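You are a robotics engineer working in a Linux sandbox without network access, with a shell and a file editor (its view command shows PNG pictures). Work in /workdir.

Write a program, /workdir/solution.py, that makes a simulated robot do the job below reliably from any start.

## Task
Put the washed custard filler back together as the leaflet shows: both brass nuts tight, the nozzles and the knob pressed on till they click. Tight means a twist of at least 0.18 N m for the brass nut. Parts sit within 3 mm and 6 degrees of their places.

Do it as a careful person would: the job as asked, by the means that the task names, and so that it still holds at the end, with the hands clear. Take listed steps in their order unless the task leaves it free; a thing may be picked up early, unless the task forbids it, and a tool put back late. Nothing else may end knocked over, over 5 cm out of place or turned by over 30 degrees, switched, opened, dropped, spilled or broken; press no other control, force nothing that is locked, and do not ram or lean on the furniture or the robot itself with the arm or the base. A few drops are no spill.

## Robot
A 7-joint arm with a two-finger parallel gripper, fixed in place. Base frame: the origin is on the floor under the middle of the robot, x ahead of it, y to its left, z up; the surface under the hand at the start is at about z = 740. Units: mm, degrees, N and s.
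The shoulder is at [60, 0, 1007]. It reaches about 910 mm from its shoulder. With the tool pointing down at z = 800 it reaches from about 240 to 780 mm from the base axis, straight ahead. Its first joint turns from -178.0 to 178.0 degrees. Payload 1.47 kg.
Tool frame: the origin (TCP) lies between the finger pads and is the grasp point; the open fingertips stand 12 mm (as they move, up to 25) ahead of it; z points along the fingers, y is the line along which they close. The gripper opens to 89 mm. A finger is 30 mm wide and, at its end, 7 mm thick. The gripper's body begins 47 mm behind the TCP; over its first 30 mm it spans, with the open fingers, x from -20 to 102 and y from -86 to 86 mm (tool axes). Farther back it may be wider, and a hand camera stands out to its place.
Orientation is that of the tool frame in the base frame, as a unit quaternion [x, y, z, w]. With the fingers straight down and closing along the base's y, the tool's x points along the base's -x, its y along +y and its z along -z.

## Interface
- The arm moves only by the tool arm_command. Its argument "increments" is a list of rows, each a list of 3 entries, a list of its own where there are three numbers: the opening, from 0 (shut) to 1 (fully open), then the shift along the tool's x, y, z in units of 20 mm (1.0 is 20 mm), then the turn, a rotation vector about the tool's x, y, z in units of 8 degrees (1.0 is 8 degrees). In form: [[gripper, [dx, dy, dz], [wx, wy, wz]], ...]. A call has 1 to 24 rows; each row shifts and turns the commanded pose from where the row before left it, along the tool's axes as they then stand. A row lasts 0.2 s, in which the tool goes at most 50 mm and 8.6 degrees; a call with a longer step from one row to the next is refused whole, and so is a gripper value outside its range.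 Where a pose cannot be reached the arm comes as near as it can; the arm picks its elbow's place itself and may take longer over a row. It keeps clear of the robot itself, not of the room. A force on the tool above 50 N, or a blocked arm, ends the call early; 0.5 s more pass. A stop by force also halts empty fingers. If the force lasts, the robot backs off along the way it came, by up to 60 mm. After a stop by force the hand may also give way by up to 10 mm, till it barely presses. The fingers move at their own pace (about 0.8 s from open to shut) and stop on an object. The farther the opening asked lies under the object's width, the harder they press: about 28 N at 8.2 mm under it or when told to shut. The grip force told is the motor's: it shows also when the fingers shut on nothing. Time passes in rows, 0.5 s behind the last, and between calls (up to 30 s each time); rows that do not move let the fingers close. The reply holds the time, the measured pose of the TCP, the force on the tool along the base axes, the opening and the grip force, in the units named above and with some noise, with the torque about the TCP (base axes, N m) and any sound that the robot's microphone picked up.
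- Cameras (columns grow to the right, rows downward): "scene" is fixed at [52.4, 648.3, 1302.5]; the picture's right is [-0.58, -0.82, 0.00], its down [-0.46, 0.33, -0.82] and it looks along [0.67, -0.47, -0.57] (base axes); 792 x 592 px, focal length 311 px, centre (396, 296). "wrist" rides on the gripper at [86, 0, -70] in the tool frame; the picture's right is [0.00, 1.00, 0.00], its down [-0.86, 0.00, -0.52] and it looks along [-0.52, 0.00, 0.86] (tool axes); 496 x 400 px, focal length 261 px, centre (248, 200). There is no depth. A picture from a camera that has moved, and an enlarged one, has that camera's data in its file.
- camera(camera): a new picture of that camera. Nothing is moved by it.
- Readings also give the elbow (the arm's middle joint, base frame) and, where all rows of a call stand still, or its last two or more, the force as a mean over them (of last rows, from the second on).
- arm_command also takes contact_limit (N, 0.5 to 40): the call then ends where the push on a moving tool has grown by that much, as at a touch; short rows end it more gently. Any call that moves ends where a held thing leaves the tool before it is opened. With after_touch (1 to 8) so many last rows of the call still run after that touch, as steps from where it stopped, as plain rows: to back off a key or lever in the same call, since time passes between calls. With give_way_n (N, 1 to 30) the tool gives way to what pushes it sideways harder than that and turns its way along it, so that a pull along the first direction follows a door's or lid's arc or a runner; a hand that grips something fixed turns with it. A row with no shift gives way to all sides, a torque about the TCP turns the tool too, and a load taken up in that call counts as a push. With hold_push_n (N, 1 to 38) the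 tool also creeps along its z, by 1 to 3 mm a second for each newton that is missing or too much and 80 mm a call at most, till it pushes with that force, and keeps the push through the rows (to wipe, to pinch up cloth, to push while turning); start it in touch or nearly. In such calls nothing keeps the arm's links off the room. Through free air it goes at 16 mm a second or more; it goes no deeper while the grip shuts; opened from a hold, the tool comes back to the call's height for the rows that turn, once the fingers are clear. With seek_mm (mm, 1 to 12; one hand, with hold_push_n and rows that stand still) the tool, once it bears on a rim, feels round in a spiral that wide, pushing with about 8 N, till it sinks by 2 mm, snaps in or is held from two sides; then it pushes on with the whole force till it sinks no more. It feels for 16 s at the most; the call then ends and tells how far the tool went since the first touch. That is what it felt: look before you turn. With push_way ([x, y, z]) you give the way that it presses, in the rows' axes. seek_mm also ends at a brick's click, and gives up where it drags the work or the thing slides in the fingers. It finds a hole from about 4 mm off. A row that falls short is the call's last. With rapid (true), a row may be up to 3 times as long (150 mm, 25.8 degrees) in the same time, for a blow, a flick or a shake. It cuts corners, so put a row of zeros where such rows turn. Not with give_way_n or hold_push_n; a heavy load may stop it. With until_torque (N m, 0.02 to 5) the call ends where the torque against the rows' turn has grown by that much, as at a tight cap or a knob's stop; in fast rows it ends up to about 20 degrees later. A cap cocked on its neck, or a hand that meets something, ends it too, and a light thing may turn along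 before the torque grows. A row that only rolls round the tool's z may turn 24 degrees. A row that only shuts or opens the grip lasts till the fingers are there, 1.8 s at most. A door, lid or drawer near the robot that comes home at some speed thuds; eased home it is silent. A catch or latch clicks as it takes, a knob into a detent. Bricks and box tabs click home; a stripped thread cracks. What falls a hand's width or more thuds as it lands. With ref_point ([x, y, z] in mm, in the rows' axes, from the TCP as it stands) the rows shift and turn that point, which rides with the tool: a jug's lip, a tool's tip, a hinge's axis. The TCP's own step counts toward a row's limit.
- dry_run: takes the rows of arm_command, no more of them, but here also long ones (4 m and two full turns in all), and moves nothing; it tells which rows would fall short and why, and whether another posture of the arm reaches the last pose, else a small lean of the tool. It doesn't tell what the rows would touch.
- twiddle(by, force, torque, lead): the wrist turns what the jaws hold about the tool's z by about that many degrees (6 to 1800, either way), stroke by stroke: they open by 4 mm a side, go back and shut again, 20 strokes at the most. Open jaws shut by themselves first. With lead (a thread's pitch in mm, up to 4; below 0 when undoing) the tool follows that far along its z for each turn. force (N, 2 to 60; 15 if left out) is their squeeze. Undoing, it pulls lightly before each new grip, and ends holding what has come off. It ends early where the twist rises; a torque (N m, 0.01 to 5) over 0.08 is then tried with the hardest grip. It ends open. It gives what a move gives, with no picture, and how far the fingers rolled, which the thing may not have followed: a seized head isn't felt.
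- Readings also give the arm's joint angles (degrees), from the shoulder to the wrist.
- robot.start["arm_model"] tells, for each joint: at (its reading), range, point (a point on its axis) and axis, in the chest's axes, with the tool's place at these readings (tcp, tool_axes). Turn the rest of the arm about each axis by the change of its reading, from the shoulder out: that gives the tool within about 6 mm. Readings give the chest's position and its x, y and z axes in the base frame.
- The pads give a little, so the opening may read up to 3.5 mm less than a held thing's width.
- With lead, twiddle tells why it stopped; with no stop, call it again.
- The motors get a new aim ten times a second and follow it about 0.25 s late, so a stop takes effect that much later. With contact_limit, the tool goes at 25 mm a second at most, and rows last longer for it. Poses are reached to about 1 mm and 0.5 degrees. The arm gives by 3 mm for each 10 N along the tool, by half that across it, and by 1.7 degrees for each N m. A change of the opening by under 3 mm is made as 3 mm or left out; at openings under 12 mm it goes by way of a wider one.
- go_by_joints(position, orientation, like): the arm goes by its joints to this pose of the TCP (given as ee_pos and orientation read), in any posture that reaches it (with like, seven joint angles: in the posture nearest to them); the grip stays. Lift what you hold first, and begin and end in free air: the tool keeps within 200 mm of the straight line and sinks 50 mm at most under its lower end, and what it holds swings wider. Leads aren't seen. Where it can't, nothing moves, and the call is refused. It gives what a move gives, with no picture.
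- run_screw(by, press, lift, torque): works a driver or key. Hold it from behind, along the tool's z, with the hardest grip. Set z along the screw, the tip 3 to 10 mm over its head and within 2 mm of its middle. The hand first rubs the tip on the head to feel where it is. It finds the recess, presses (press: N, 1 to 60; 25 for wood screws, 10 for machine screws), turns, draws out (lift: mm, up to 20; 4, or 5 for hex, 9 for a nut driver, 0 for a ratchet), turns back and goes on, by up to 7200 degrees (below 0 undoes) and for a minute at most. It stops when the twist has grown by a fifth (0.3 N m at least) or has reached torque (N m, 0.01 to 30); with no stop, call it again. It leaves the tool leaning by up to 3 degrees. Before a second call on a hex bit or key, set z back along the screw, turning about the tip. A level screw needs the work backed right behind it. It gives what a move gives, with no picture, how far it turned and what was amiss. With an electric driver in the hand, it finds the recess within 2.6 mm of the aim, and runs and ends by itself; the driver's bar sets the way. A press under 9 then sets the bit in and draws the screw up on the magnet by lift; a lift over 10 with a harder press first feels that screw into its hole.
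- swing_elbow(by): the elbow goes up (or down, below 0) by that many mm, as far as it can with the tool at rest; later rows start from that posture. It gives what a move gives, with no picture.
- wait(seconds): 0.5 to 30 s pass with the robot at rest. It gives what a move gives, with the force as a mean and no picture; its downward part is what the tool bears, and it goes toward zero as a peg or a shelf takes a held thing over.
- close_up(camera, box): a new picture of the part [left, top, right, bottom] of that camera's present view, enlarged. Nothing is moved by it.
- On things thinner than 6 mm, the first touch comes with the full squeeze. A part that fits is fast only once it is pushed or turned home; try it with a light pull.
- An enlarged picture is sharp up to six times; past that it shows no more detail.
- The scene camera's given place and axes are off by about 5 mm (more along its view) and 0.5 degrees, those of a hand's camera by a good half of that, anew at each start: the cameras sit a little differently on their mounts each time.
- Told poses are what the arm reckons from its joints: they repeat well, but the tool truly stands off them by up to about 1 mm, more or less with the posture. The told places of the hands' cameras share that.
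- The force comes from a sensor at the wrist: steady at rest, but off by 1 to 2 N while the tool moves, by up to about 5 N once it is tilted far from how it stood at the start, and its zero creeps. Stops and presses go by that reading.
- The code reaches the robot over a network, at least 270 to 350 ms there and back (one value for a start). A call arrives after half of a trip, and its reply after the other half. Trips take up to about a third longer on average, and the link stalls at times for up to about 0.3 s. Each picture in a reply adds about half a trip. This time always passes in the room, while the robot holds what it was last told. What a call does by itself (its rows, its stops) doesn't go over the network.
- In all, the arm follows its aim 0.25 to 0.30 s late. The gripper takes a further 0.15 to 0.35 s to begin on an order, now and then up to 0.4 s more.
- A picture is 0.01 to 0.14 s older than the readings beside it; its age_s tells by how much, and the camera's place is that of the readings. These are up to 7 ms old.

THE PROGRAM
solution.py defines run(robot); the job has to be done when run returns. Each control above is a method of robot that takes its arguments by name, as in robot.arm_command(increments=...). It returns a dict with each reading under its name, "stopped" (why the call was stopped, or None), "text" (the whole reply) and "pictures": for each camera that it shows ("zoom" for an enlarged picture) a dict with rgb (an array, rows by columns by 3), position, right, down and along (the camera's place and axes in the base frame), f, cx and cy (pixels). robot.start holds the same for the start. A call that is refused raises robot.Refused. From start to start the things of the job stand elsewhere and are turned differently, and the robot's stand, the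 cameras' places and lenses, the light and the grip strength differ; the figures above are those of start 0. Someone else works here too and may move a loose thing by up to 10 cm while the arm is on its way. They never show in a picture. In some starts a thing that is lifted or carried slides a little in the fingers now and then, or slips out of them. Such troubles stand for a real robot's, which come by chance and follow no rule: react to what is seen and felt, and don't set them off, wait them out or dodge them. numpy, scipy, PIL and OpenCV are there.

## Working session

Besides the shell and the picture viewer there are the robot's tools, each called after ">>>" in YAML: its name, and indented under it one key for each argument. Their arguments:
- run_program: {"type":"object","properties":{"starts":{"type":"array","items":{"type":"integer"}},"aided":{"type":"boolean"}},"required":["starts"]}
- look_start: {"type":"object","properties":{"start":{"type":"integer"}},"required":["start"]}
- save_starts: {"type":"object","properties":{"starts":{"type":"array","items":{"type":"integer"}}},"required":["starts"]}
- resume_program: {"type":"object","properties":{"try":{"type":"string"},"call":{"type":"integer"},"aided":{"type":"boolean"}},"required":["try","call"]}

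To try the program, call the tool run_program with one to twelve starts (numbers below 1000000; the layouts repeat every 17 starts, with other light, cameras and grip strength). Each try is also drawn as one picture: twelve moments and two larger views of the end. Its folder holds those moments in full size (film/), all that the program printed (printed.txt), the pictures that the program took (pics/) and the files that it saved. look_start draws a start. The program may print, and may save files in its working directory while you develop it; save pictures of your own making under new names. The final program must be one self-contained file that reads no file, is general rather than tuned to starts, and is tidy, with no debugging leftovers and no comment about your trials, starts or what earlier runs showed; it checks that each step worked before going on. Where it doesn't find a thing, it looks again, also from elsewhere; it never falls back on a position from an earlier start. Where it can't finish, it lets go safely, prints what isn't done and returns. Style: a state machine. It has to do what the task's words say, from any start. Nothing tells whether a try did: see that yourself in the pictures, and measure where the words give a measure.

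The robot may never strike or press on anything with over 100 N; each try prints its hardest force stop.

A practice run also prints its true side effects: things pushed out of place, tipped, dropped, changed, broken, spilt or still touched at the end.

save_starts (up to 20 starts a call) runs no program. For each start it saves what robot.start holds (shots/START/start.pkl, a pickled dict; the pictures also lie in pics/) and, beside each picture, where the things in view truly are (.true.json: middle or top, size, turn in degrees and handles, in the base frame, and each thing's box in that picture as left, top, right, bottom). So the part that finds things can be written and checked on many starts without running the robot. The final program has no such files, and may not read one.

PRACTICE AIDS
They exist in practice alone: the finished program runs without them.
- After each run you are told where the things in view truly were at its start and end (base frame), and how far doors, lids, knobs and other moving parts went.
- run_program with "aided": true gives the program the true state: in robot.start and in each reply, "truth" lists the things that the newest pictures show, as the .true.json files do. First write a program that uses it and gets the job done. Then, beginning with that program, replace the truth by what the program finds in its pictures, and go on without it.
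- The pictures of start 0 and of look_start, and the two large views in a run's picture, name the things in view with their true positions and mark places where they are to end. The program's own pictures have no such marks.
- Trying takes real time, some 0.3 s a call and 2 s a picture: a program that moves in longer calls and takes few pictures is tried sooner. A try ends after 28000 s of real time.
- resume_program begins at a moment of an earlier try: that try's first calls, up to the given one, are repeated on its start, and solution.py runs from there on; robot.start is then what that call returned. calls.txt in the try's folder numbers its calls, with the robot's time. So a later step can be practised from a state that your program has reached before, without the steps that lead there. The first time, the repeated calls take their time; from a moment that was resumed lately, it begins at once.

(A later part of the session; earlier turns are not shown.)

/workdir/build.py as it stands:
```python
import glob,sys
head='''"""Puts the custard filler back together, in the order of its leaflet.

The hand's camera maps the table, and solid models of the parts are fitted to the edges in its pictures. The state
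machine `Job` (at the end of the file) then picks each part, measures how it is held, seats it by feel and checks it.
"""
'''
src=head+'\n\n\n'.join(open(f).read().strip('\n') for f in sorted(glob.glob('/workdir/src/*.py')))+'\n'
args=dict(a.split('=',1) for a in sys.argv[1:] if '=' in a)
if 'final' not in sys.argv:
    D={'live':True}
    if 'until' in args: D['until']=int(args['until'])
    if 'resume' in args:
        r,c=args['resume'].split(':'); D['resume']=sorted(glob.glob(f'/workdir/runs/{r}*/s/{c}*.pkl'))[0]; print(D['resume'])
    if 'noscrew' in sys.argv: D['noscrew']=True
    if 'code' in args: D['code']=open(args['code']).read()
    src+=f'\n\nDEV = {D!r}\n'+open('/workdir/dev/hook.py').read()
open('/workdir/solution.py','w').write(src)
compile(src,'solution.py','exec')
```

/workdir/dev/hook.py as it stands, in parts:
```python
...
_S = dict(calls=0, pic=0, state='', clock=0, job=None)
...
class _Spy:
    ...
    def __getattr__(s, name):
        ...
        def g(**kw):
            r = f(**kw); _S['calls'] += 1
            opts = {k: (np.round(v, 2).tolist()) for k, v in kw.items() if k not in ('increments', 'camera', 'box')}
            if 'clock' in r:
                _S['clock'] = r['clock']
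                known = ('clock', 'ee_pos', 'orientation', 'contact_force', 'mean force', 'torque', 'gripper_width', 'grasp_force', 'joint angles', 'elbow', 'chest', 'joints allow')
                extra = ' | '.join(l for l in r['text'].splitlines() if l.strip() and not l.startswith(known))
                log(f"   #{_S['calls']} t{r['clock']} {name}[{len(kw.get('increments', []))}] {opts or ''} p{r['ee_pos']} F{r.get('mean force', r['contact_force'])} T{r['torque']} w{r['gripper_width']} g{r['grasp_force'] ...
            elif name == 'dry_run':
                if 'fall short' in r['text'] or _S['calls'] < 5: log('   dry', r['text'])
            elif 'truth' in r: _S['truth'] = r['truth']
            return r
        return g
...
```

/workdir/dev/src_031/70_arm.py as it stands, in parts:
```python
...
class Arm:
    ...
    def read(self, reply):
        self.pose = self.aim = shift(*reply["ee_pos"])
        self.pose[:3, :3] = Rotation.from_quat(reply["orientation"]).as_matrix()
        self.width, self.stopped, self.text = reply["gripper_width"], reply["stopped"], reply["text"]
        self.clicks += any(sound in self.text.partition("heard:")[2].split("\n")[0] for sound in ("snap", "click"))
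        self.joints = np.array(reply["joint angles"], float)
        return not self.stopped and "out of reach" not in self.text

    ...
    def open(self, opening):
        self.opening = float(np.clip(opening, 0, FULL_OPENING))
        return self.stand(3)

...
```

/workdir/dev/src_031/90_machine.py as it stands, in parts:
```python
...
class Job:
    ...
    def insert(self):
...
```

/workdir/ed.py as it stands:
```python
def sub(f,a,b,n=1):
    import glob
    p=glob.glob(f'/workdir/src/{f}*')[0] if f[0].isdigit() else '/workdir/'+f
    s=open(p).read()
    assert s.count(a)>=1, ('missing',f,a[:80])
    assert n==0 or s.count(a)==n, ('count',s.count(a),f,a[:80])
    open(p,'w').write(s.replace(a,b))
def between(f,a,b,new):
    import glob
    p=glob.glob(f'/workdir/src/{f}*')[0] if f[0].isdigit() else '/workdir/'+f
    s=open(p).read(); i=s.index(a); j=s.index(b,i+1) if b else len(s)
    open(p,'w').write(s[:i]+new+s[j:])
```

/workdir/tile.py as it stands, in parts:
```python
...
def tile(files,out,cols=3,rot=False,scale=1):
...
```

View /workdir/runs/031_start201/film.png

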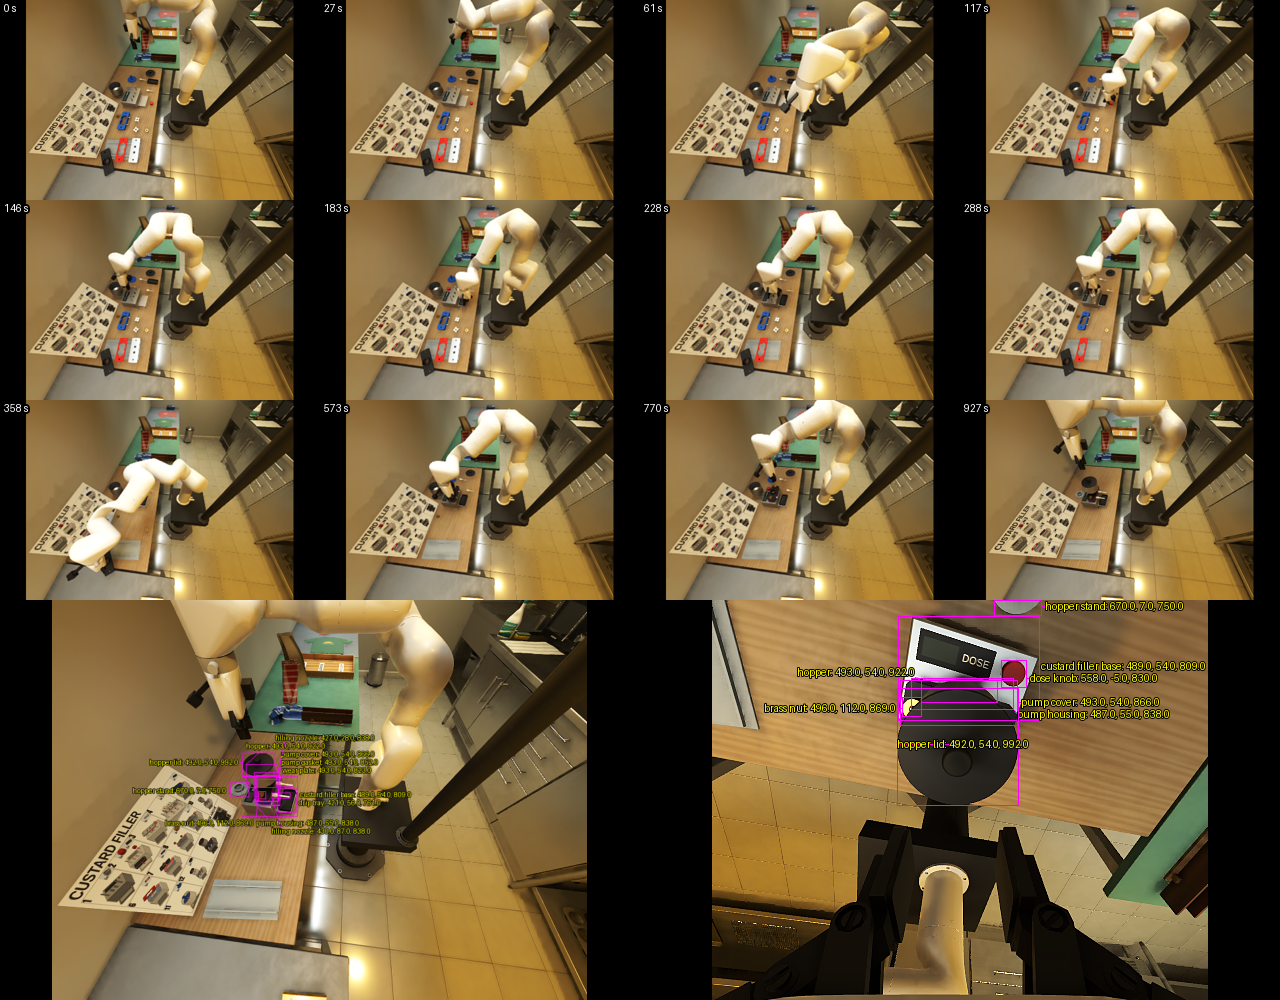

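View /workdir/runs/031_start204/film.png

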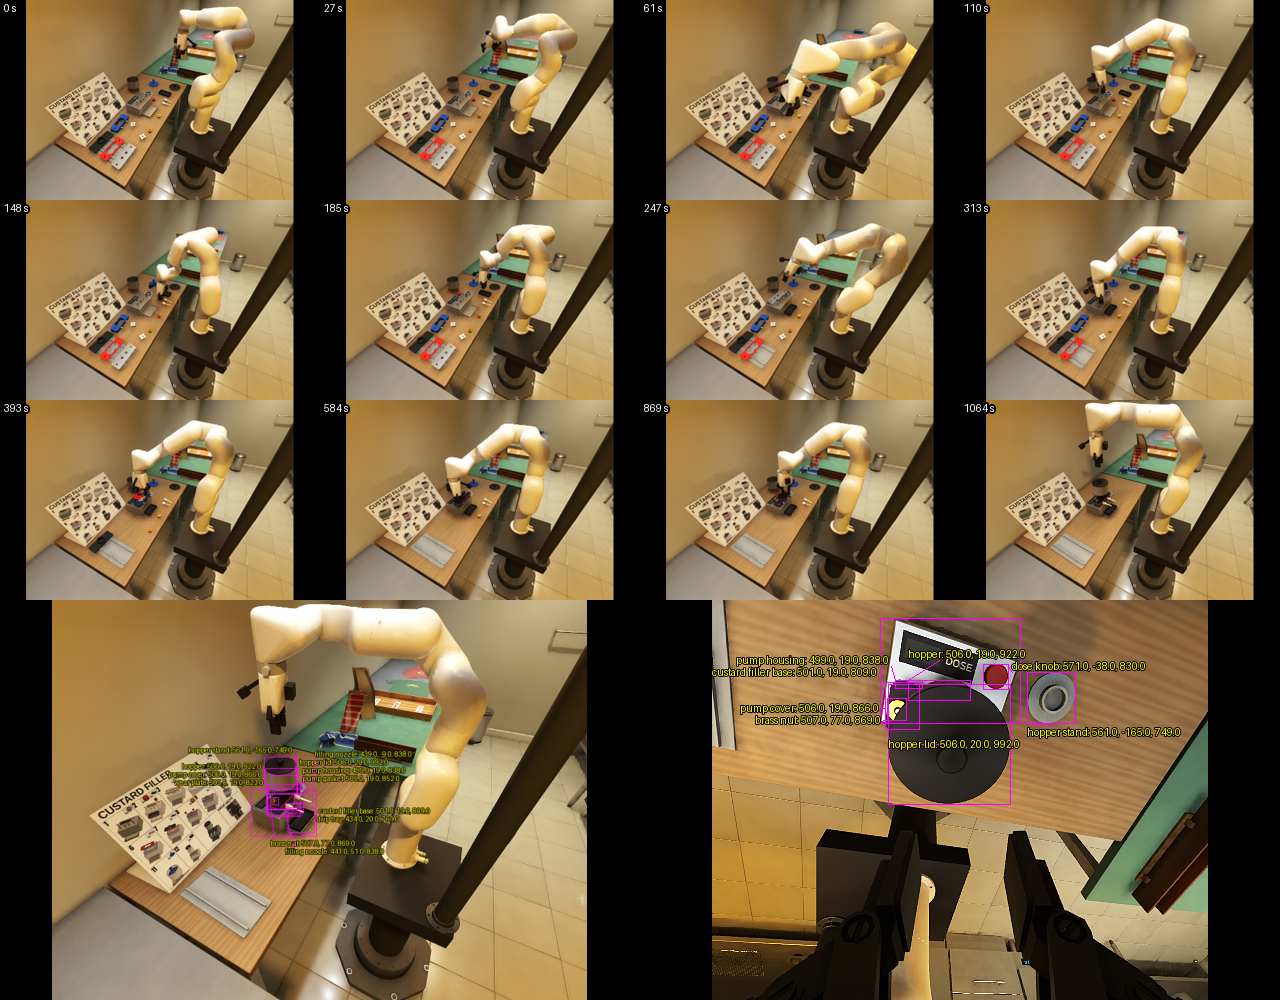

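```bash
cd /workdir && ls runs/031_start201/pics | head -6; ls runs/031_start201/pics | wc -l; sed -n '225,275p' runs/031_start201/calls.txt | awk '{printf "%s:%s ", $1,$4}'; echo; cat runs/031_start201/pics/$(ls runs/031_start201/pics | grep json | sed -n 60p) | head -c 700; cat tile.py
```

```text
000_scene.json
000_scene.png
000_wrist.json
000_wrist.png
005_wrist.json
005_wrist.png
228
225:arm_command 226:arm_command 227:close_up 228:dry_run 229:arm_command 230:close_up 231:close_up 232:arm_command 233:arm_command 234:arm_command 235:arm_command 236:twiddle 237:twiddle 238:twiddle 239:arm_command 240:arm_command 241:close_up 242:dry_run 243:arm_command 244:close_up 245:arm_command 246:close_up 247:arm_command 248:arm_command 249:arm_command 250:close_up 251:dry_run 252:arm_command 253:close_up 254:close_up 255:arm_command 256:arm_command 257:arm_command 258:arm_command 259:arm_command 260:twiddle 261:twiddle 262:twiddle 263:arm_command 264:arm_command 265:close_up 266:dry_run 267:arm_command 268:close_up 269:arm_command 270:close_up 271:arm_command 272:arm_command 273:arm_command 274:close_up 275:dry_run 
{"position": [497.1, 141.8, 985.6], "right": [0.9983, -0.0598, 0.0], "down": [-0.0512, -0.8553, 0.5156], "along": [-0.0308, -0.5147, -0.8568], "f": 367.4, "cx": 217.8, "cy": 232.0, "age_s": 0.034}import sys
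from PIL import Image
def tile(files,out,cols=3,rot=False,scale=1):
    ims=[Image.open(f).convert('RGB') if isinstance(f,str) else f for f in files]
    if rot: ims=[i.rotate(180) for i in ims]
    if scale!=1: ims=[i.resize((int(i.width*scale),int(i.height*scale)),Image.LANCZOS) for i in ims]
    w=max(i.width for i in ims);h=max(i.height for i in ims)
    cols=min(cols,len(ims))
    W=Image.new('RGB',(w*cols,h*((len(ims)+cols-1)//cols)))
    for k,i in enumerate(ims): W.paste(i,(w*(k%cols),h*(k//cols)))
    W.save(out)
if __name__=='__main__':
    a=sys.argv[1:]
    rot='-r' in a
    a=[x for x in a if x!='-r']
    sc=1
    if '-s' in a:
        i=a.index('-s'); sc=float(a[i+1]); del a[i:i+2]
    tile(a[2:],a[0],int(a[1]),rot,sc)
```

```bash
cd /workdir && cat > dev/sheet.py <<'E'
"""sheet.py RUN start:x,y ...  -> the program's own check pictures of rotors, nuts, follower"""
import sys,json,glob,numpy as np
from PIL import Image,ImageDraw
sys.path.insert(0,'/workdir'); from tile import tile
ims=[]
for a in sys.argv[2:]:
    s,xy=a.split(':'); xy=np.array(eval(xy),float); d=f'/workdir/runs/{sys.argv[1]}_start{s}'
    C={int(l.split()[0]):l.split()[3] for l in open(d+'/calls.txt') if l[0].isdigit()}
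    V=[]
    for n,c in C.items():
        if c in('close_up','camera') and C.get(n-1)=='arm_command' and C.get(n-2)=='arm_command' and C.get(n+1) not in('close_up','camera'):
            f=glob.glob(f'{d}/pics/{n:03d}_*.json')
            if not f: continue
            j=json.load(open(f[0])); im=Image.open(f[0][:-4]+'png'); w,h=im.size
            r=np.array(j['along'])+np.array(j['right'])*(w/2-j['cx'])/j['f']+np.array(j['down'])*(h/2-j['cy'])/j['f']; p=np.array(j['position'])
            off=lambda z:np.linalg.norm((p+r*(z-p[2])/r[2])[:2]-xy)
            V.append((n,im,off(837),off(869),off(940)))
    tw=[n for n,c in C.items() if c=='twiddle']
    ends=[n for n in tw if n+1 not in tw]
    pick=[v for v in V if v[0]<tw[0] and abs(v[2]-17)<5][-1:]+[next(v for v in V if v[0]>e) for e in ends[-2:]]+[v for v in V[:-1] if v[0]>tw[-1] and v[4]<25][-1:]
    for v in (pick+pick)[:4]:
        im=v[1].convert('RGB').resize((186,150)); im=im.point(lambda x:255*(x/255)**0.75); ImageDraw.Draw(im).text((3,2),f'{s} #{v[0]}',fill=(0,255,0)); ims.append(im)
tile(ims,'/tmp/a.png',8)
E
python3 dev/sheet.py 031 200:375,418 201:493,54 202:405,306 203:340,390 204:505,19 205:452,10 206:550,-30 207:499,306
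```

```text
(no output)
```

View /tmp/a.png

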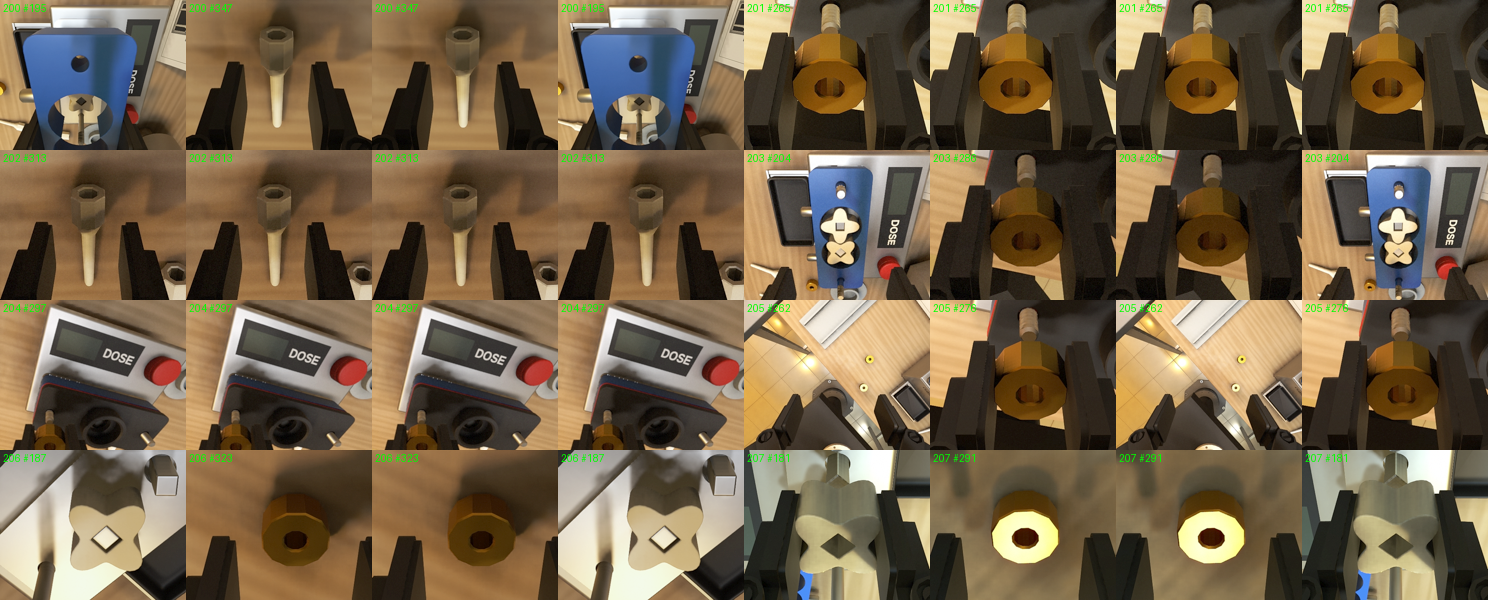

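```bash
cd /workdir && python3 - <<'E'
s=open('dev/sheet.py').read()
s=s.replace("    V=[]\n","    V=[]; P=dict(zip([n for n,c in C.items() if c in('close_up','camera')],sorted(glob.glob(d+'/pics/*.json'))[2:]))\n")
s=s.replace("f=glob.glob(f'{d}/pics/{n:03d}_*.json')","f=[P[n]]")
s=s.replace("pick=[v for v in V if v[0]<tw[0] and abs(v[2]-17)<5][-1:]","pick=[v for v in V if v[0]<tw[0] and v[2]<30][-2:-1]")
open('dev/sheet.py','w').write(s)
E
grep -c -E "close_up|camera" runs/031_start201/calls.txt; python3 dev/sheet.py 031 200:375,418 201:493,54 202:405,306 203:340,390 204:505,19 205:452,10 206:550,-30 207:499,306
```

```text
112
```

View /tmp/a.png

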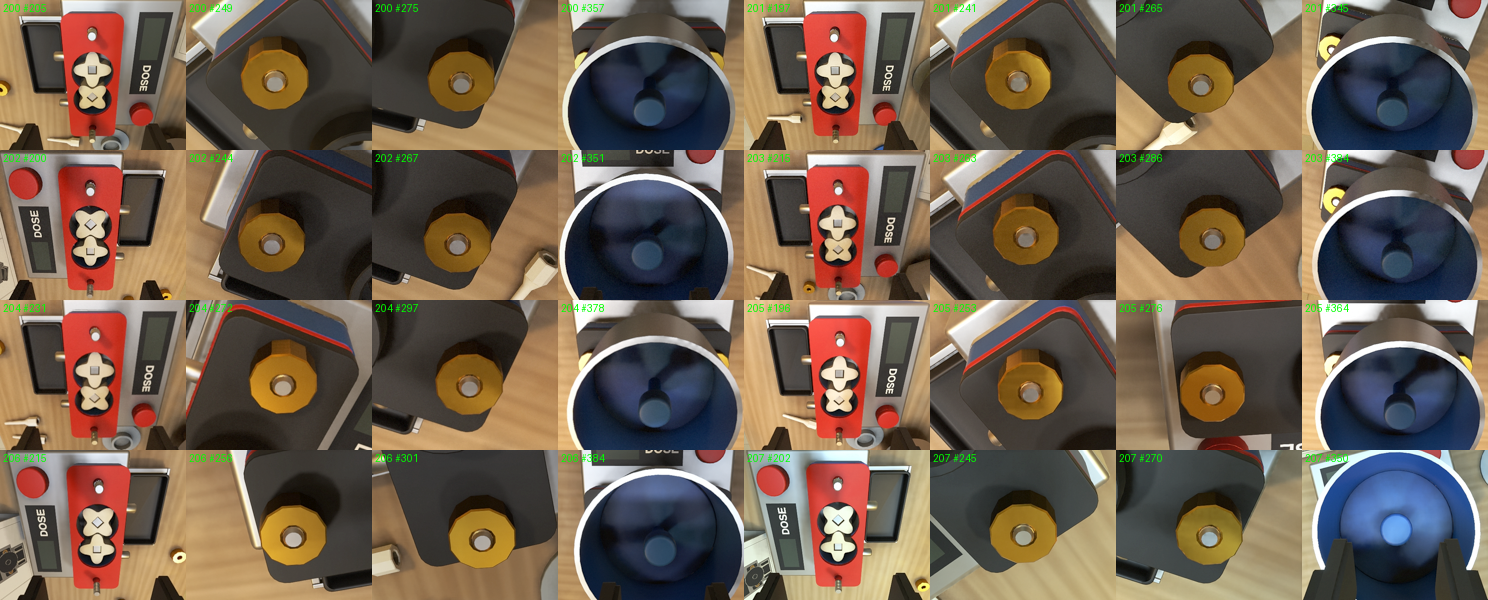

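>>> run_program:
  starts: [208,209,210,211,212,213,214,215]

```text
start 208: the program ran to its end; ended at 994 s after 369 calls; force stops 0; side effects: none; picture: runs/032_start208/film.png
truly, at the start (base frame, mm): custard filler base middle [465.0, 337.0, 809.0], turned -45.0 degrees; wear plate middle [67.0, 517.0, 756.0], turned -49.0 degrees; pump gasket middle [135.0, 576.0, 755.0], turned -49.0 degrees; pump cover middle [230.0, 660.0, 763.0], turned -52.0 degrees; pump housing middle [363.0, 511.0, 752.0], turned -49.0 degrees; lobe rotor middle [304.0, 393.0, 751.0], turned -81.0 degrees; lobe rotor middle [322.0, 261.0, 751.0], turned -131.0 degrees; hopper middle [610.0, 231.0, 805.0], turned -41.0 degrees; follower plate middle [705.0, 42.0, 769.0], turned -128.0 degrees; hopper lid middle [648.0, -106.0, 757.0], turned 17.0 degrees; drip tray middle [552.0, 68.0, 750.0], turned 37.0 degrees; brass nut middle [160.0, 436.0, 747.0], turned -118.0 degrees; filling nozzle middle [461.0, 139.0, 747.0], turned -35.0 degrees; brass nut middle [213.0, 384.0, 747.0], turned 4.0 degrees; filling nozzle middle [488.0, 90.0, 747.0], turned -49.0 degrees; dose knob middle [404.0, 179.0, 749.0], turned 83.0 degrees
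truly, at the end (base frame, mm): custard filler base middle [465.0, 337.0, 809.0], turned -45.0 degrees; wear plate middle [467.0, 340.0, 823.0], turned 135.0 degrees; pump gasket middle [467.0, 340.0, 852.0], turned 135.0 degrees; pump cover middle [468.0, 340.0, 866.0], turned -45.0 degrees; pump housing middle [463.0, 335.0, 838.0], turned -45.0 degrees; hopper middle [468.0, 341.0, 922.0], turned -37.0 degrees; hopper lid middle [468.0, 341.0, 992.0], turned 77.0 degrees; drip tray middle [418.0, 288.0, 761.0], turned -45.0 degrees; brass nut middle [508.0, 298.0, 869.0], turned 172.0 degrees; filling nozzle middle [443.0, 273.0, 838.0], turned -45.0 degrees; brass nut middle [426.0, 381.0, 869.0], turned -32.0 degrees; filling nozzle middle [401.0, 315.0, 838.0], turned -45.0 degrees; dose knob middle [554.0, 349.0, 830.0], turned 106.0 degrees; hopper stand middle [610.0, 231.0, 749.0], turned 139.0 degrees
The custard filler is assembled.

start 209: the program ran to its end; ended at 1047 s after 393 calls; force stops 0; side effects: none; picture: runs/032_start209/film.png
truly, at the start (base frame, mm): custard filler base middle [405.0, 365.0, 809.0], turned -53.0 degrees; wear plate middle [80.0, 565.0, 756.0], turned -37.0 degrees; pump gasket middle [134.0, 637.0, 755.0], turned -37.0 degrees; pump cover middle [152.0, 727.0, 765.0], turned 136.0 degrees; pump housing middle [302.0, 568.0, 752.0], turned -42.0 degrees; lobe rotor middle [183.0, 492.0, 751.0], turned 151.0 degrees; lobe rotor middle [241.0, 422.0, 751.0], turned -175.0 degrees; hopper middle [611.0, 336.0, 805.0], turned -45.0 degrees; follower plate middle [791.0, 206.0, 769.0], turned 39.0 degrees; hopper lid middle [593.0, -22.0, 757.0], turned 10.0 degrees; drip tray middle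 [615.0, 174.0, 750.0], turned 25.0 degrees; brass nut middle [192.0, 366.0, 747.0], turned -110.0 degrees; filling nozzle middle [453.0, 213.0, 747.0], turned -44.0 degrees; brass nut middle [57.0, 479.0, 747.0], turned -78.0 degrees; filling nozzle middle [484.0, 135.0, 747.0], turned -60.0 degrees; dose knob middle [520.0, 466.0, 749.0], turned -123.0 degrees
truly, at the end (base frame, mm): custard filler base middle [405.0, 365.0, 809.0], turned -53.0 degrees; pump gasket middle [409.0, 367.0, 852.0], turned -53.0 degrees; pump cover middle [408.0, 367.0, 866.0], turned 127.0 degrees; pump housing middle [403.0, 364.0, 838.0], turned -53.0 degrees; hopper middle [409.0, 367.0, 922.0], turned -29.0 degrees; hopper lid middle [409.0, 367.0, 992.0], turned 62.0 degrees; drip tray middle [351.0, 324.0, 761.0], turned 127.0 degrees; brass nut middle [373.0, 414.0, 869.0], turned -135.0 degrees; filling nozzle middle [338.0, 353.0, 838.0], turned -53.0 degrees; dose knob middle [495.0, 364.0, 830.0], turned -128.0 degrees; hopper stand middle [611.0, 336.0, 749.0], turned 135.0 degrees
brass nut, pick: it is not where it was
follower plate, carry: stopped in row 7: the held thing left the tool; the commanded pose is now the measured one
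The custard filler is assembled.

start 210: the program ran to its end; ended at 1069 s after 378 calls; force stops 0; side effects: none; picture: runs/032_start210/film.png
truly, at the start (base frame, mm): custard filler base middle [473.0, 276.0, 809.0], turned 134.0 degrees; wear plate middle [138.0, 484.0, 756.0], turned -46.0 degrees; pump gasket middle [203.0, 546.0, 755.0], turned -46.0 degrees; pump cover middle [197.0, 678.0, 759.0], turned -48.0 degrees; pump housing middle [362.0, 458.0, 752.0], turned -65.0 degrees; lobe rotor middle [246.0, 372.0, 751.0], turned 70.0 degrees; lobe rotor middle [309.0, 326.0, 751.0], turned 76.0 degrees; hopper middle [777.0, 307.0, 800.0], turned 52.0 degrees; follower plate middle [650.0, 395.0, 769.0], turned -135.0 degrees; hopper lid middle [703.0, -60.0, 757.0], turned 120.0 degrees; drip tray middle [582.0, 21.0, 750.0], turned 31.0 degrees; brass nut middle [320.0, 225.0, 747.0], turned 11.0 degrees; filling nozzle middle [502.0, 132.0, 747.0], turned -26.0 degrees; brass nut middle [187.0, 348.0, 747.0], turned -141.0 degrees; filling nozzle middle [576.0, 112.0, 747.0], turned -49.0 degrees; dose knob middle [362.0, 164.0, 749.0], turned -138.0 degrees
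truly, at the end (base frame, mm): custard filler base middle [473.0, 276.0, 809.0], turned 134.0 degrees; wear plate middle [470.0, 273.0, 823.0], turned 134.0 degrees; pump gasket middle [470.0, 273.0, 852.0], turned 134.0 degrees; pump cover middle [470.0, 272.0, 866.0], turned -46.0 degrees; pump housing middle [475.0, 277.0, 838.0], turned 134.0 degrees; hopper middle [471.0, 272.0, 922.0], turned 84.0 degrees; hopper lid middle [470.0, 272.0, 992.0], turned 150.0 degrees; drip tray middle [520.0, 322.0, 761.0], turned -46.0 degrees; brass nut middle [430.0, 314.0, 869.0], turned -68.0 degrees; filling nozzle middle [496.0, 339.0, 838.0], turned 134.0 degrees; brass nut middle [510.0, 231.0, 869.0], turned 174.0 degrees; filling nozzle middle [538.0, 296.0, 837.0], turned 134.0 degrees; dose knob middle [383.0, 265.0, 830.0], turned -123.0 degrees; hopper stand middle [655.0, 209.0, 749.0], turned 135.0 degrees
The custard filler is assembled.

start 211: the program ran to its end; ended at 1127 s after 370 calls; force stops 0; side effects: none; picture: runs/032_start211/film.png
truly, at the start (base frame, mm): custard filler base middle [500.0, 322.0, 809.0], turned -46.0 degrees; wear plate middle [187.0, 502.0, 756.0], turned -41.0 degrees; pump gasket middle [247.0, 570.0, 755.0], turned -41.0 degrees; pump cover middle [306.0, 637.0, 765.0], turned -41.0 degrees; pump housing middle [405.0, 492.0, 752.0], turned -45.0 degrees; lobe rotor middle [279.0, 327.0, 751.0], turned 88.0 degrees; lobe rotor middle [376.0, 383.0, 751.0], turned 135.0 degrees; hopper middle [768.0, 322.0, 800.0], turned -152.0 degrees; follower plate middle [852.0, 192.0, 769.0], turned -179.0 degrees; hopper lid middle [719.0, -24.0, 757.0], turned 117.0 degrees; drip tray middle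 [661.0, 104.0, 750.0], turned 46.0 degrees; brass nut middle [440.0, 557.0, 747.0], turned 94.0 degrees; filling nozzle middle [521.0, 161.0, 747.0], turned -45.0 degrees; brass nut middle [224.0, 376.0, 747.0], turned -24.0 degrees; filling nozzle middle [612.0, 182.0, 747.0], turned -55.0 degrees; dose knob middle [415.0, 217.0, 749.0], turned 121.0 degrees
truly, at the end (base frame, mm): custard filler base middle [500.0, 322.0, 809.0], turned -46.0 degrees; wear plate middle [502.0, 325.0, 823.0], turned 134.0 degrees; pump gasket middle [503.0, 325.0, 852.0], turned 134.0 degrees; pump cover middle [504.0, 325.0, 866.0], turned -46.0 degrees; pump housing middle [499.0, 320.0, 838.0], turned -46.0 degrees; hopper middle [503.0, 325.0, 922.0], turned -135.0 degrees; hopper lid middle [503.0, 325.0, 992.0], turned 146.0 degrees; drip tray middle [453.0, 274.0, 761.0], turned -46.0 degrees; brass nut middle [544.0, 283.0, 869.0], turned 23.0 degrees; filling nozzle middle [478.0, 258.0, 839.0], turned -46.0 degrees; brass nut middle [463.0, 366.0, 869.0], turned -96.0 degrees; filling nozzle middle [436.0, 301.0, 839.0], turned -46.0 degrees; dose knob middle [590.0, 333.0, 830.0], turned 121.0 degrees; hopper stand middle [690.0, 245.0, 749.0], turned 135.0 degrees
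The custard filler is assembled.

start 212: the program ran to its end; ended at 1056 s after 394 calls; force stops 0; side effects: none; picture: runs/032_start212/film.png
truly, at the start (base frame, mm): custard filler base middle [409.0, 350.0, 809.0], turned 141.0 degrees; wear plate middle [49.0, 527.0, 756.0], turned -39.0 degrees; pump gasket middle [105.0, 597.0, 755.0], turned -39.0 degrees; pump cover middle [162.0, 667.0, 765.0], turned -39.0 degrees; pump housing middle [293.0, 528.0, 752.0], turned -59.0 degrees; lobe rotor middle [248.0, 391.0, 751.0], turned 110.0 degrees; lobe rotor middle [174.0, 477.0, 751.0], turned -17.0 degrees; hopper middle [745.0, 339.0, 791.0], turned 114.0 degrees; follower plate middle [770.0, 164.0, 769.0], turned 13.0 degrees; hopper lid middle [584.0, 22.0, 757.0], turned 133.0 degrees; drip tray middle [502.0, 101.0, 750.0], turned 55.0 degrees; brass nut middle [340.0, 203.0, 747.0], turned -45.0 degrees; filling nozzle middle [419.0, 170.0, 747.0], turned -32.0 degrees; brass nut middle [228.0, 309.0, 747.0], turned -63.0 degrees; filling nozzle middle [473.0, 159.0, 747.0], turned -45.0 degrees; dose knob middle [574.0, 440.0, 749.0], turned 66.0 degrees
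truly, at the end (base frame, mm): custard filler base middle [409.0, 350.0, 809.0], turned 141.0 degrees; wear plate middle [407.0, 347.0, 823.0], turned 141.0 degrees; pump gasket middle [406.0, 347.0, 852.0], turned 141.0 degrees; pump cover middle [406.0, 347.0, 866.0], turned -39.0 degrees; pump housing middle [410.0, 351.0, 838.0], turned 141.0 degrees; hopper middle [407.0, 348.0, 922.0], turned 28.0 degrees; hopper lid middle [406.0, 348.0, 992.0], turned -176.0 degrees; drip tray middle [450.0, 401.0, 761.0], turned -39.0 degrees; brass nut middle [361.0, 383.0, 869.0], turned -32.0 degrees; filling nozzle middle [423.0, 416.0, 838.0], turned 141.0 degrees; brass nut middle [451.0, 310.0, 869.0], turned 153.0 degrees; filling nozzle middle [470.0, 378.0, 838.0], turned 141.0 degrees; dose knob middle [321.0, 328.0, 830.0], turned 73.0 degrees; hopper stand middle [601.0, 276.0, 749.0], turned 153.0 degrees
hopper, align: it has shifted
The custard filler is assembled.

start 213: the program ran to its end; ended at 1077 s after 370 calls; force stops 0; side effects: none; picture: runs/032_start213/film.png
truly, at the start (base frame, mm): custard filler base middle [458.0, 340.0, 809.0], turned -48.0 degrees; wear plate middle [82.0, 494.0, 756.0], turned -45.0 degrees; pump gasket middle [145.0, 558.0, 755.0], turned -45.0 degrees; pump cover middle [209.0, 621.0, 765.0], turned -45.0 degrees; pump housing middle [333.0, 483.0, 752.0], turned -41.0 degrees; lobe rotor middle [392.0, 534.0, 751.0], turned -45.0 degrees; lobe rotor middle [302.0, 373.0, 751.0], turned -113.0 degrees; hopper middle [666.0, 105.0, 792.0], turned 10.0 degrees; follower plate middle [771.0, 109.0, 769.0], turned 32.0 degrees; hopper lid middle [647.0, -24.0, 757.0], turned -140.0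 degrees; drip tray middle [555.0, 52.0, 750.0], turned 43.0 degrees; brass nut middle [225.0, 320.0, 747.0], turned -162.0 degrees; filling nozzle middle [467.0, 138.0, 747.0], turned -43.0 degrees; brass nut middle [309.0, 285.0, 747.0], turned -106.0 degrees; filling nozzle middle [508.0, 100.0, 747.0], turned -53.0 degrees; dose knob middle [325.0, 219.0, 749.0], turned 18.0 degrees
truly, at the end (base frame, mm): custard filler base middle [458.0, 340.0, 809.0], turned -48.0 degrees; wear plate middle [461.0, 343.0, 823.0], turned 132.0 degrees; pump gasket middle [461.0, 343.0, 852.0], turned 133.0 degrees; pump cover middle [461.0, 343.0, 866.0], turned -47.0 degrees; pump housing middle [457.0, 339.0, 838.0], turned -48.0 degrees; hopper middle [461.0, 343.0, 922.0], turned 44.0 degrees; hopper lid middle [461.0, 343.0, 992.0], turned -97.0 degrees; drip tray middle [409.0, 294.0, 761.0], turned 133.0 degrees; brass nut middle [422.0, 386.0, 869.0], turned 176.0 degrees; filling nozzle middle [434.0, 277.0, 839.0], turned -47.0 degrees; brass nut middle [500.0, 300.0, 869.0], turned 175.0 degrees; filling nozzle middle [393.0, 321.0, 838.0], turned -48.0 degrees; dose knob middle [549.0, 348.0, 830.0], turned 18.0 degrees; hopper stand middle [647.0, 261.0, 749.0], turned 123.0 degrees
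The custard filler is assembled.

start 214: the program ran to its end; ended at 1031 s after 379 calls; force stops 0; side effects: none; picture: runs/032_start214/film.png
truly, at the start (base frame, mm): custard filler base middle [327.0, 370.0, 809.0], turned -49.0 degrees; wear plate middle [-13.0, 563.0, 756.0], turned -50.0 degrees; pump gasket middle [56.0, 621.0, 755.0], turned -50.0 degrees; pump cover middle [59.0, 740.0, 760.0], turned 138.0 degrees; pump housing middle [198.0, 508.0, 752.0], turned -32.0 degrees; lobe rotor middle [128.0, 390.0, 751.0], turned 59.0 degrees; lobe rotor middle [174.0, 323.0, 751.0], turned -45.0 degrees; hopper middle [580.0, 201.0, 800.0], turned 49.0 degrees; follower plate middle [697.0, 110.0, 769.0], turned 97.0 degrees; hopper lid middle [543.0, -7.0, 757.0], turned 140.0 degrees; drip tray middle [478.0, 95.0, 750.0], turned 53.0 degrees; brass nut middle [-75.0, 519.0, 747.0], turned 161.0 degrees; filling nozzle middle [383.0, 204.0, 747.0], turned -55.0 degrees; brass nut middle [301.0, 200.0, 747.0], turned -14.0 degrees; filling nozzle middle [440.0, 180.0, 747.0], turned -58.0 degrees; dose knob middle [509.0, 409.0, 749.0], turned -62.0 degrees
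truly, at the end (base frame, mm): custard filler base middle [327.0, 370.0, 809.0], turned -49.0 degrees; wear plate middle [331.0, 373.0, 823.0], turned -49.0 degrees; pump gasket middle [331.0, 373.0, 852.0], turned -49.0 degrees; pump cover middle [330.0, 372.0, 866.0], turned 131.0 degrees; pump housing middle [325.0, 368.0, 838.0], turned -49.0 degrees; hopper middle [331.0, 373.0, 922.0], turned 87.0 degrees; hopper lid middle [331.0, 373.0, 992.0], turned -165.0 degrees; drip tray middle [277.0, 325.0, 761.0], turned -49.0 degrees; brass nut middle [292.0, 416.0, 869.0], turned 85.0 degrees; filling nozzle middle [262.0, 352.0, 839.0], turned -48.0 degrees; filling nozzle middle [301.0, 307.0, 837.0], turned -48.0 degrees; dose knob middle [418.0, 376.0, 830.0], turned -62.0 degrees; hopper stand middle [513.0, 280.0, 749.0], turned 135.0 degrees
pump housing, insert: it does not go onto its seat
The custard filler is assembled.

start 215: the program ran to its end; ended at 1088 s after 419 calls; force stops 0; side effects: none; picture: runs/032_start215/film.png
truly, at the start (base frame, mm): custard filler base middle [379.0, 339.0, 809.0], turned -43.0 degrees; wear plate middle [32.0, 522.0, 756.0], turned -40.0 degrees; pump gasket middle [90.0, 591.0, 755.0], turned -40.0 degrees; pump cover middle [73.0, 696.0, 761.0], turned 149.0 degrees; pump housing middle [304.0, 540.0, 752.0], turned -46.0 degrees; lobe rotor middle [187.0, 497.0, 751.0], turned -129.0 degrees; lobe rotor middle [251.0, 201.0, 751.0], turned 63.0 degrees; hopper middle [589.0, 438.0, 800.0], turned -169.0 degrees; follower plate middle [698.0, 103.0, 769.0], turned -82.0 degrees; hopper lid middle [606.0, -7.0, 757.0], turned -46.0 degrees; drip tray middle [500.0, 95.0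, 750.0], turned 32.0 degrees; brass nut middle [265.0, 418.0, 747.0], turned 66.0 degrees; filling nozzle middle [399.0, 159.0, 747.0], turned -67.0 degrees; brass nut middle [240.0, 465.0, 747.0], turned 88.0 degrees; filling nozzle middle [429.0, 118.0, 747.0], turned -45.0 degrees; dose knob middle [133.0, 410.0, 749.0], turned -72.0 degrees
truly, at the end (base frame, mm): custard filler base middle [379.0, 339.0, 809.0], turned -43.0 degrees; wear plate middle [381.0, 342.0, 823.0], turned 137.0 degrees; pump gasket middle [382.0, 342.0, 852.0], turned 138.0 degrees; pump cover middle [382.0, 343.0, 866.0], turned 137.0 degrees; pump housing middle [378.0, 337.0, 838.0], turned -43.0 degrees; hopper middle [382.0, 342.0, 922.0], turned 176.0 degrees; hopper lid middle [382.0, 343.0, 992.0], turned -8.0 degrees; drip tray middle [333.0, 289.0, 761.0], turned -43.0 degrees; brass nut middle [424.0, 303.0, 869.0], turned -36.0 degrees; filling nozzle middle [316.0, 314.0, 838.0], turned -43.0 degrees; brass nut middle [339.0, 382.0, 869.0], turned 57.0 degrees; dose knob middle [468.0, 354.0, 830.0], turned -105.0 degrees; hopper stand middle [549.0, 245.0, 749.0], turned 135.0 degrees
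hopper lid, lift: it slipped out of the fingers
hopper lid, carry: stopped in row 4: the held thing left the tool; the commanded pose is now the measured one
The custard filler is assembled.
```

```bash
cd /workdir && python3 dev/sheet.py 032 208:467,340 209:409,367 210:470,273 211:503,325 212:406,347 213:461,343 214:331,373 215:382,342 && cp /tmp/a.png /tmp/b.png && cat > dev/sheet2.py <<'E'
import sys,json,glob,numpy as np
from PIL import Image,ImageDraw
sys.path.insert(0,'/workdir'); from tile import tile
ims=[]
for s,targets in eval(sys.argv[2]).items():
    d=f'/workdir/runs/{sys.argv[1]}_start{s}'
    C={int(l.split()[0]):l.split()[3] for l in open(d+'/calls.txt') if l[0].isdigit()}
    P=dict(zip([n for n,c in C.items() if c in('close_up','camera')],sorted(glob.glob(d+'/pics/*.json'))[2:]))
    for t in targets:
        V=[]
        for n,f in P.items():
            if C.get(n+1)!='dry_run': continue
            j=json.load(open(f)); im=Image.open(f[:-4]+'png'); w,h=im.size
            r=np.array(j['along'])+np.array(j['right'])*(w/2-j['cx'])/j['f']+np.array(j['down'])*(h/2-j['cy'])/j['f']; p=np.array(j['position'])
            if np.linalg.norm((p+r*(t[2]-p[2])/r[2])[:2]-t[:2])<t[3] and (n>min(k for k in C if C[k]=='twiddle'))==(t[2]>830): V.append((n,im))
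        n,im=V[0]; im=im.convert('RGB').resize((310,250)).point(lambda x:255*(x/255)**0.75); ImageDraw.Draw(im).text((3,2),f'{s} #{n}',fill=(0,255,0)); ims.append(im)
tile(ims,'/tmp/a.png',5)
E
python3 dev/sheet2.py 032 "{209:[(409,367,823,30),(338,353,838,15),(374,305,838,15)],215:[(316,314,838,15),(360,273,838,15)]}"
```

```text
(no output)
```

View /tmp/b.png

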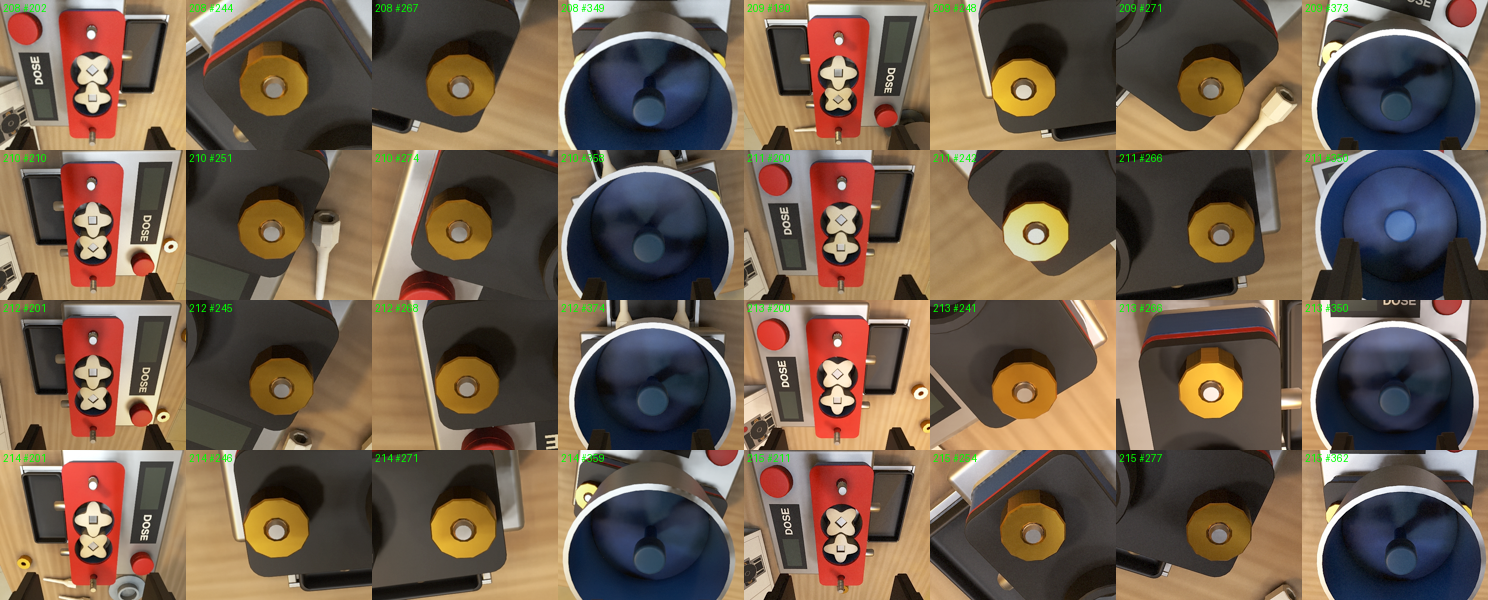

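View /tmp/a.png

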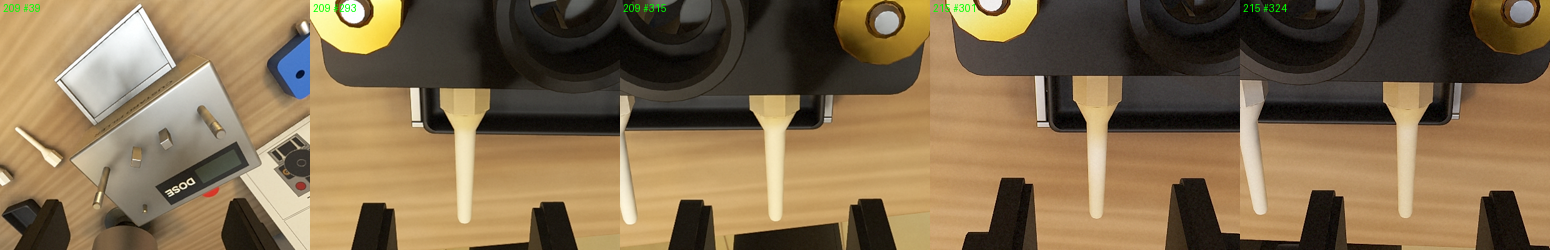

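```bash
cd /workdir && export OMP_NUM_THREADS=1 && cmp solution.py dev/solution_031.py && cat > /tmp/e.py <<'E'
from ed import *
sub('dev/hook.py',"            elif 'truth' in r: _S['truth'] = r['truth']\n","            if r.get('truth') and _LOG:\n                import json; open('truth.jsonl', 'a').write(json.dumps([_S['calls'], _S['state'], r['truth']], default=str) + '\\n')\n")
E
PYTHONPATH=. python3 /tmp/e.py && python3 build.py noscrew code=dev/inject3.py && rm -rf runs/00[1-9]_* runs/01[0-5]_* ; df -h /workdir | tail -1
```

```text
/dev/vda        252G   55G   27G  67% /
```

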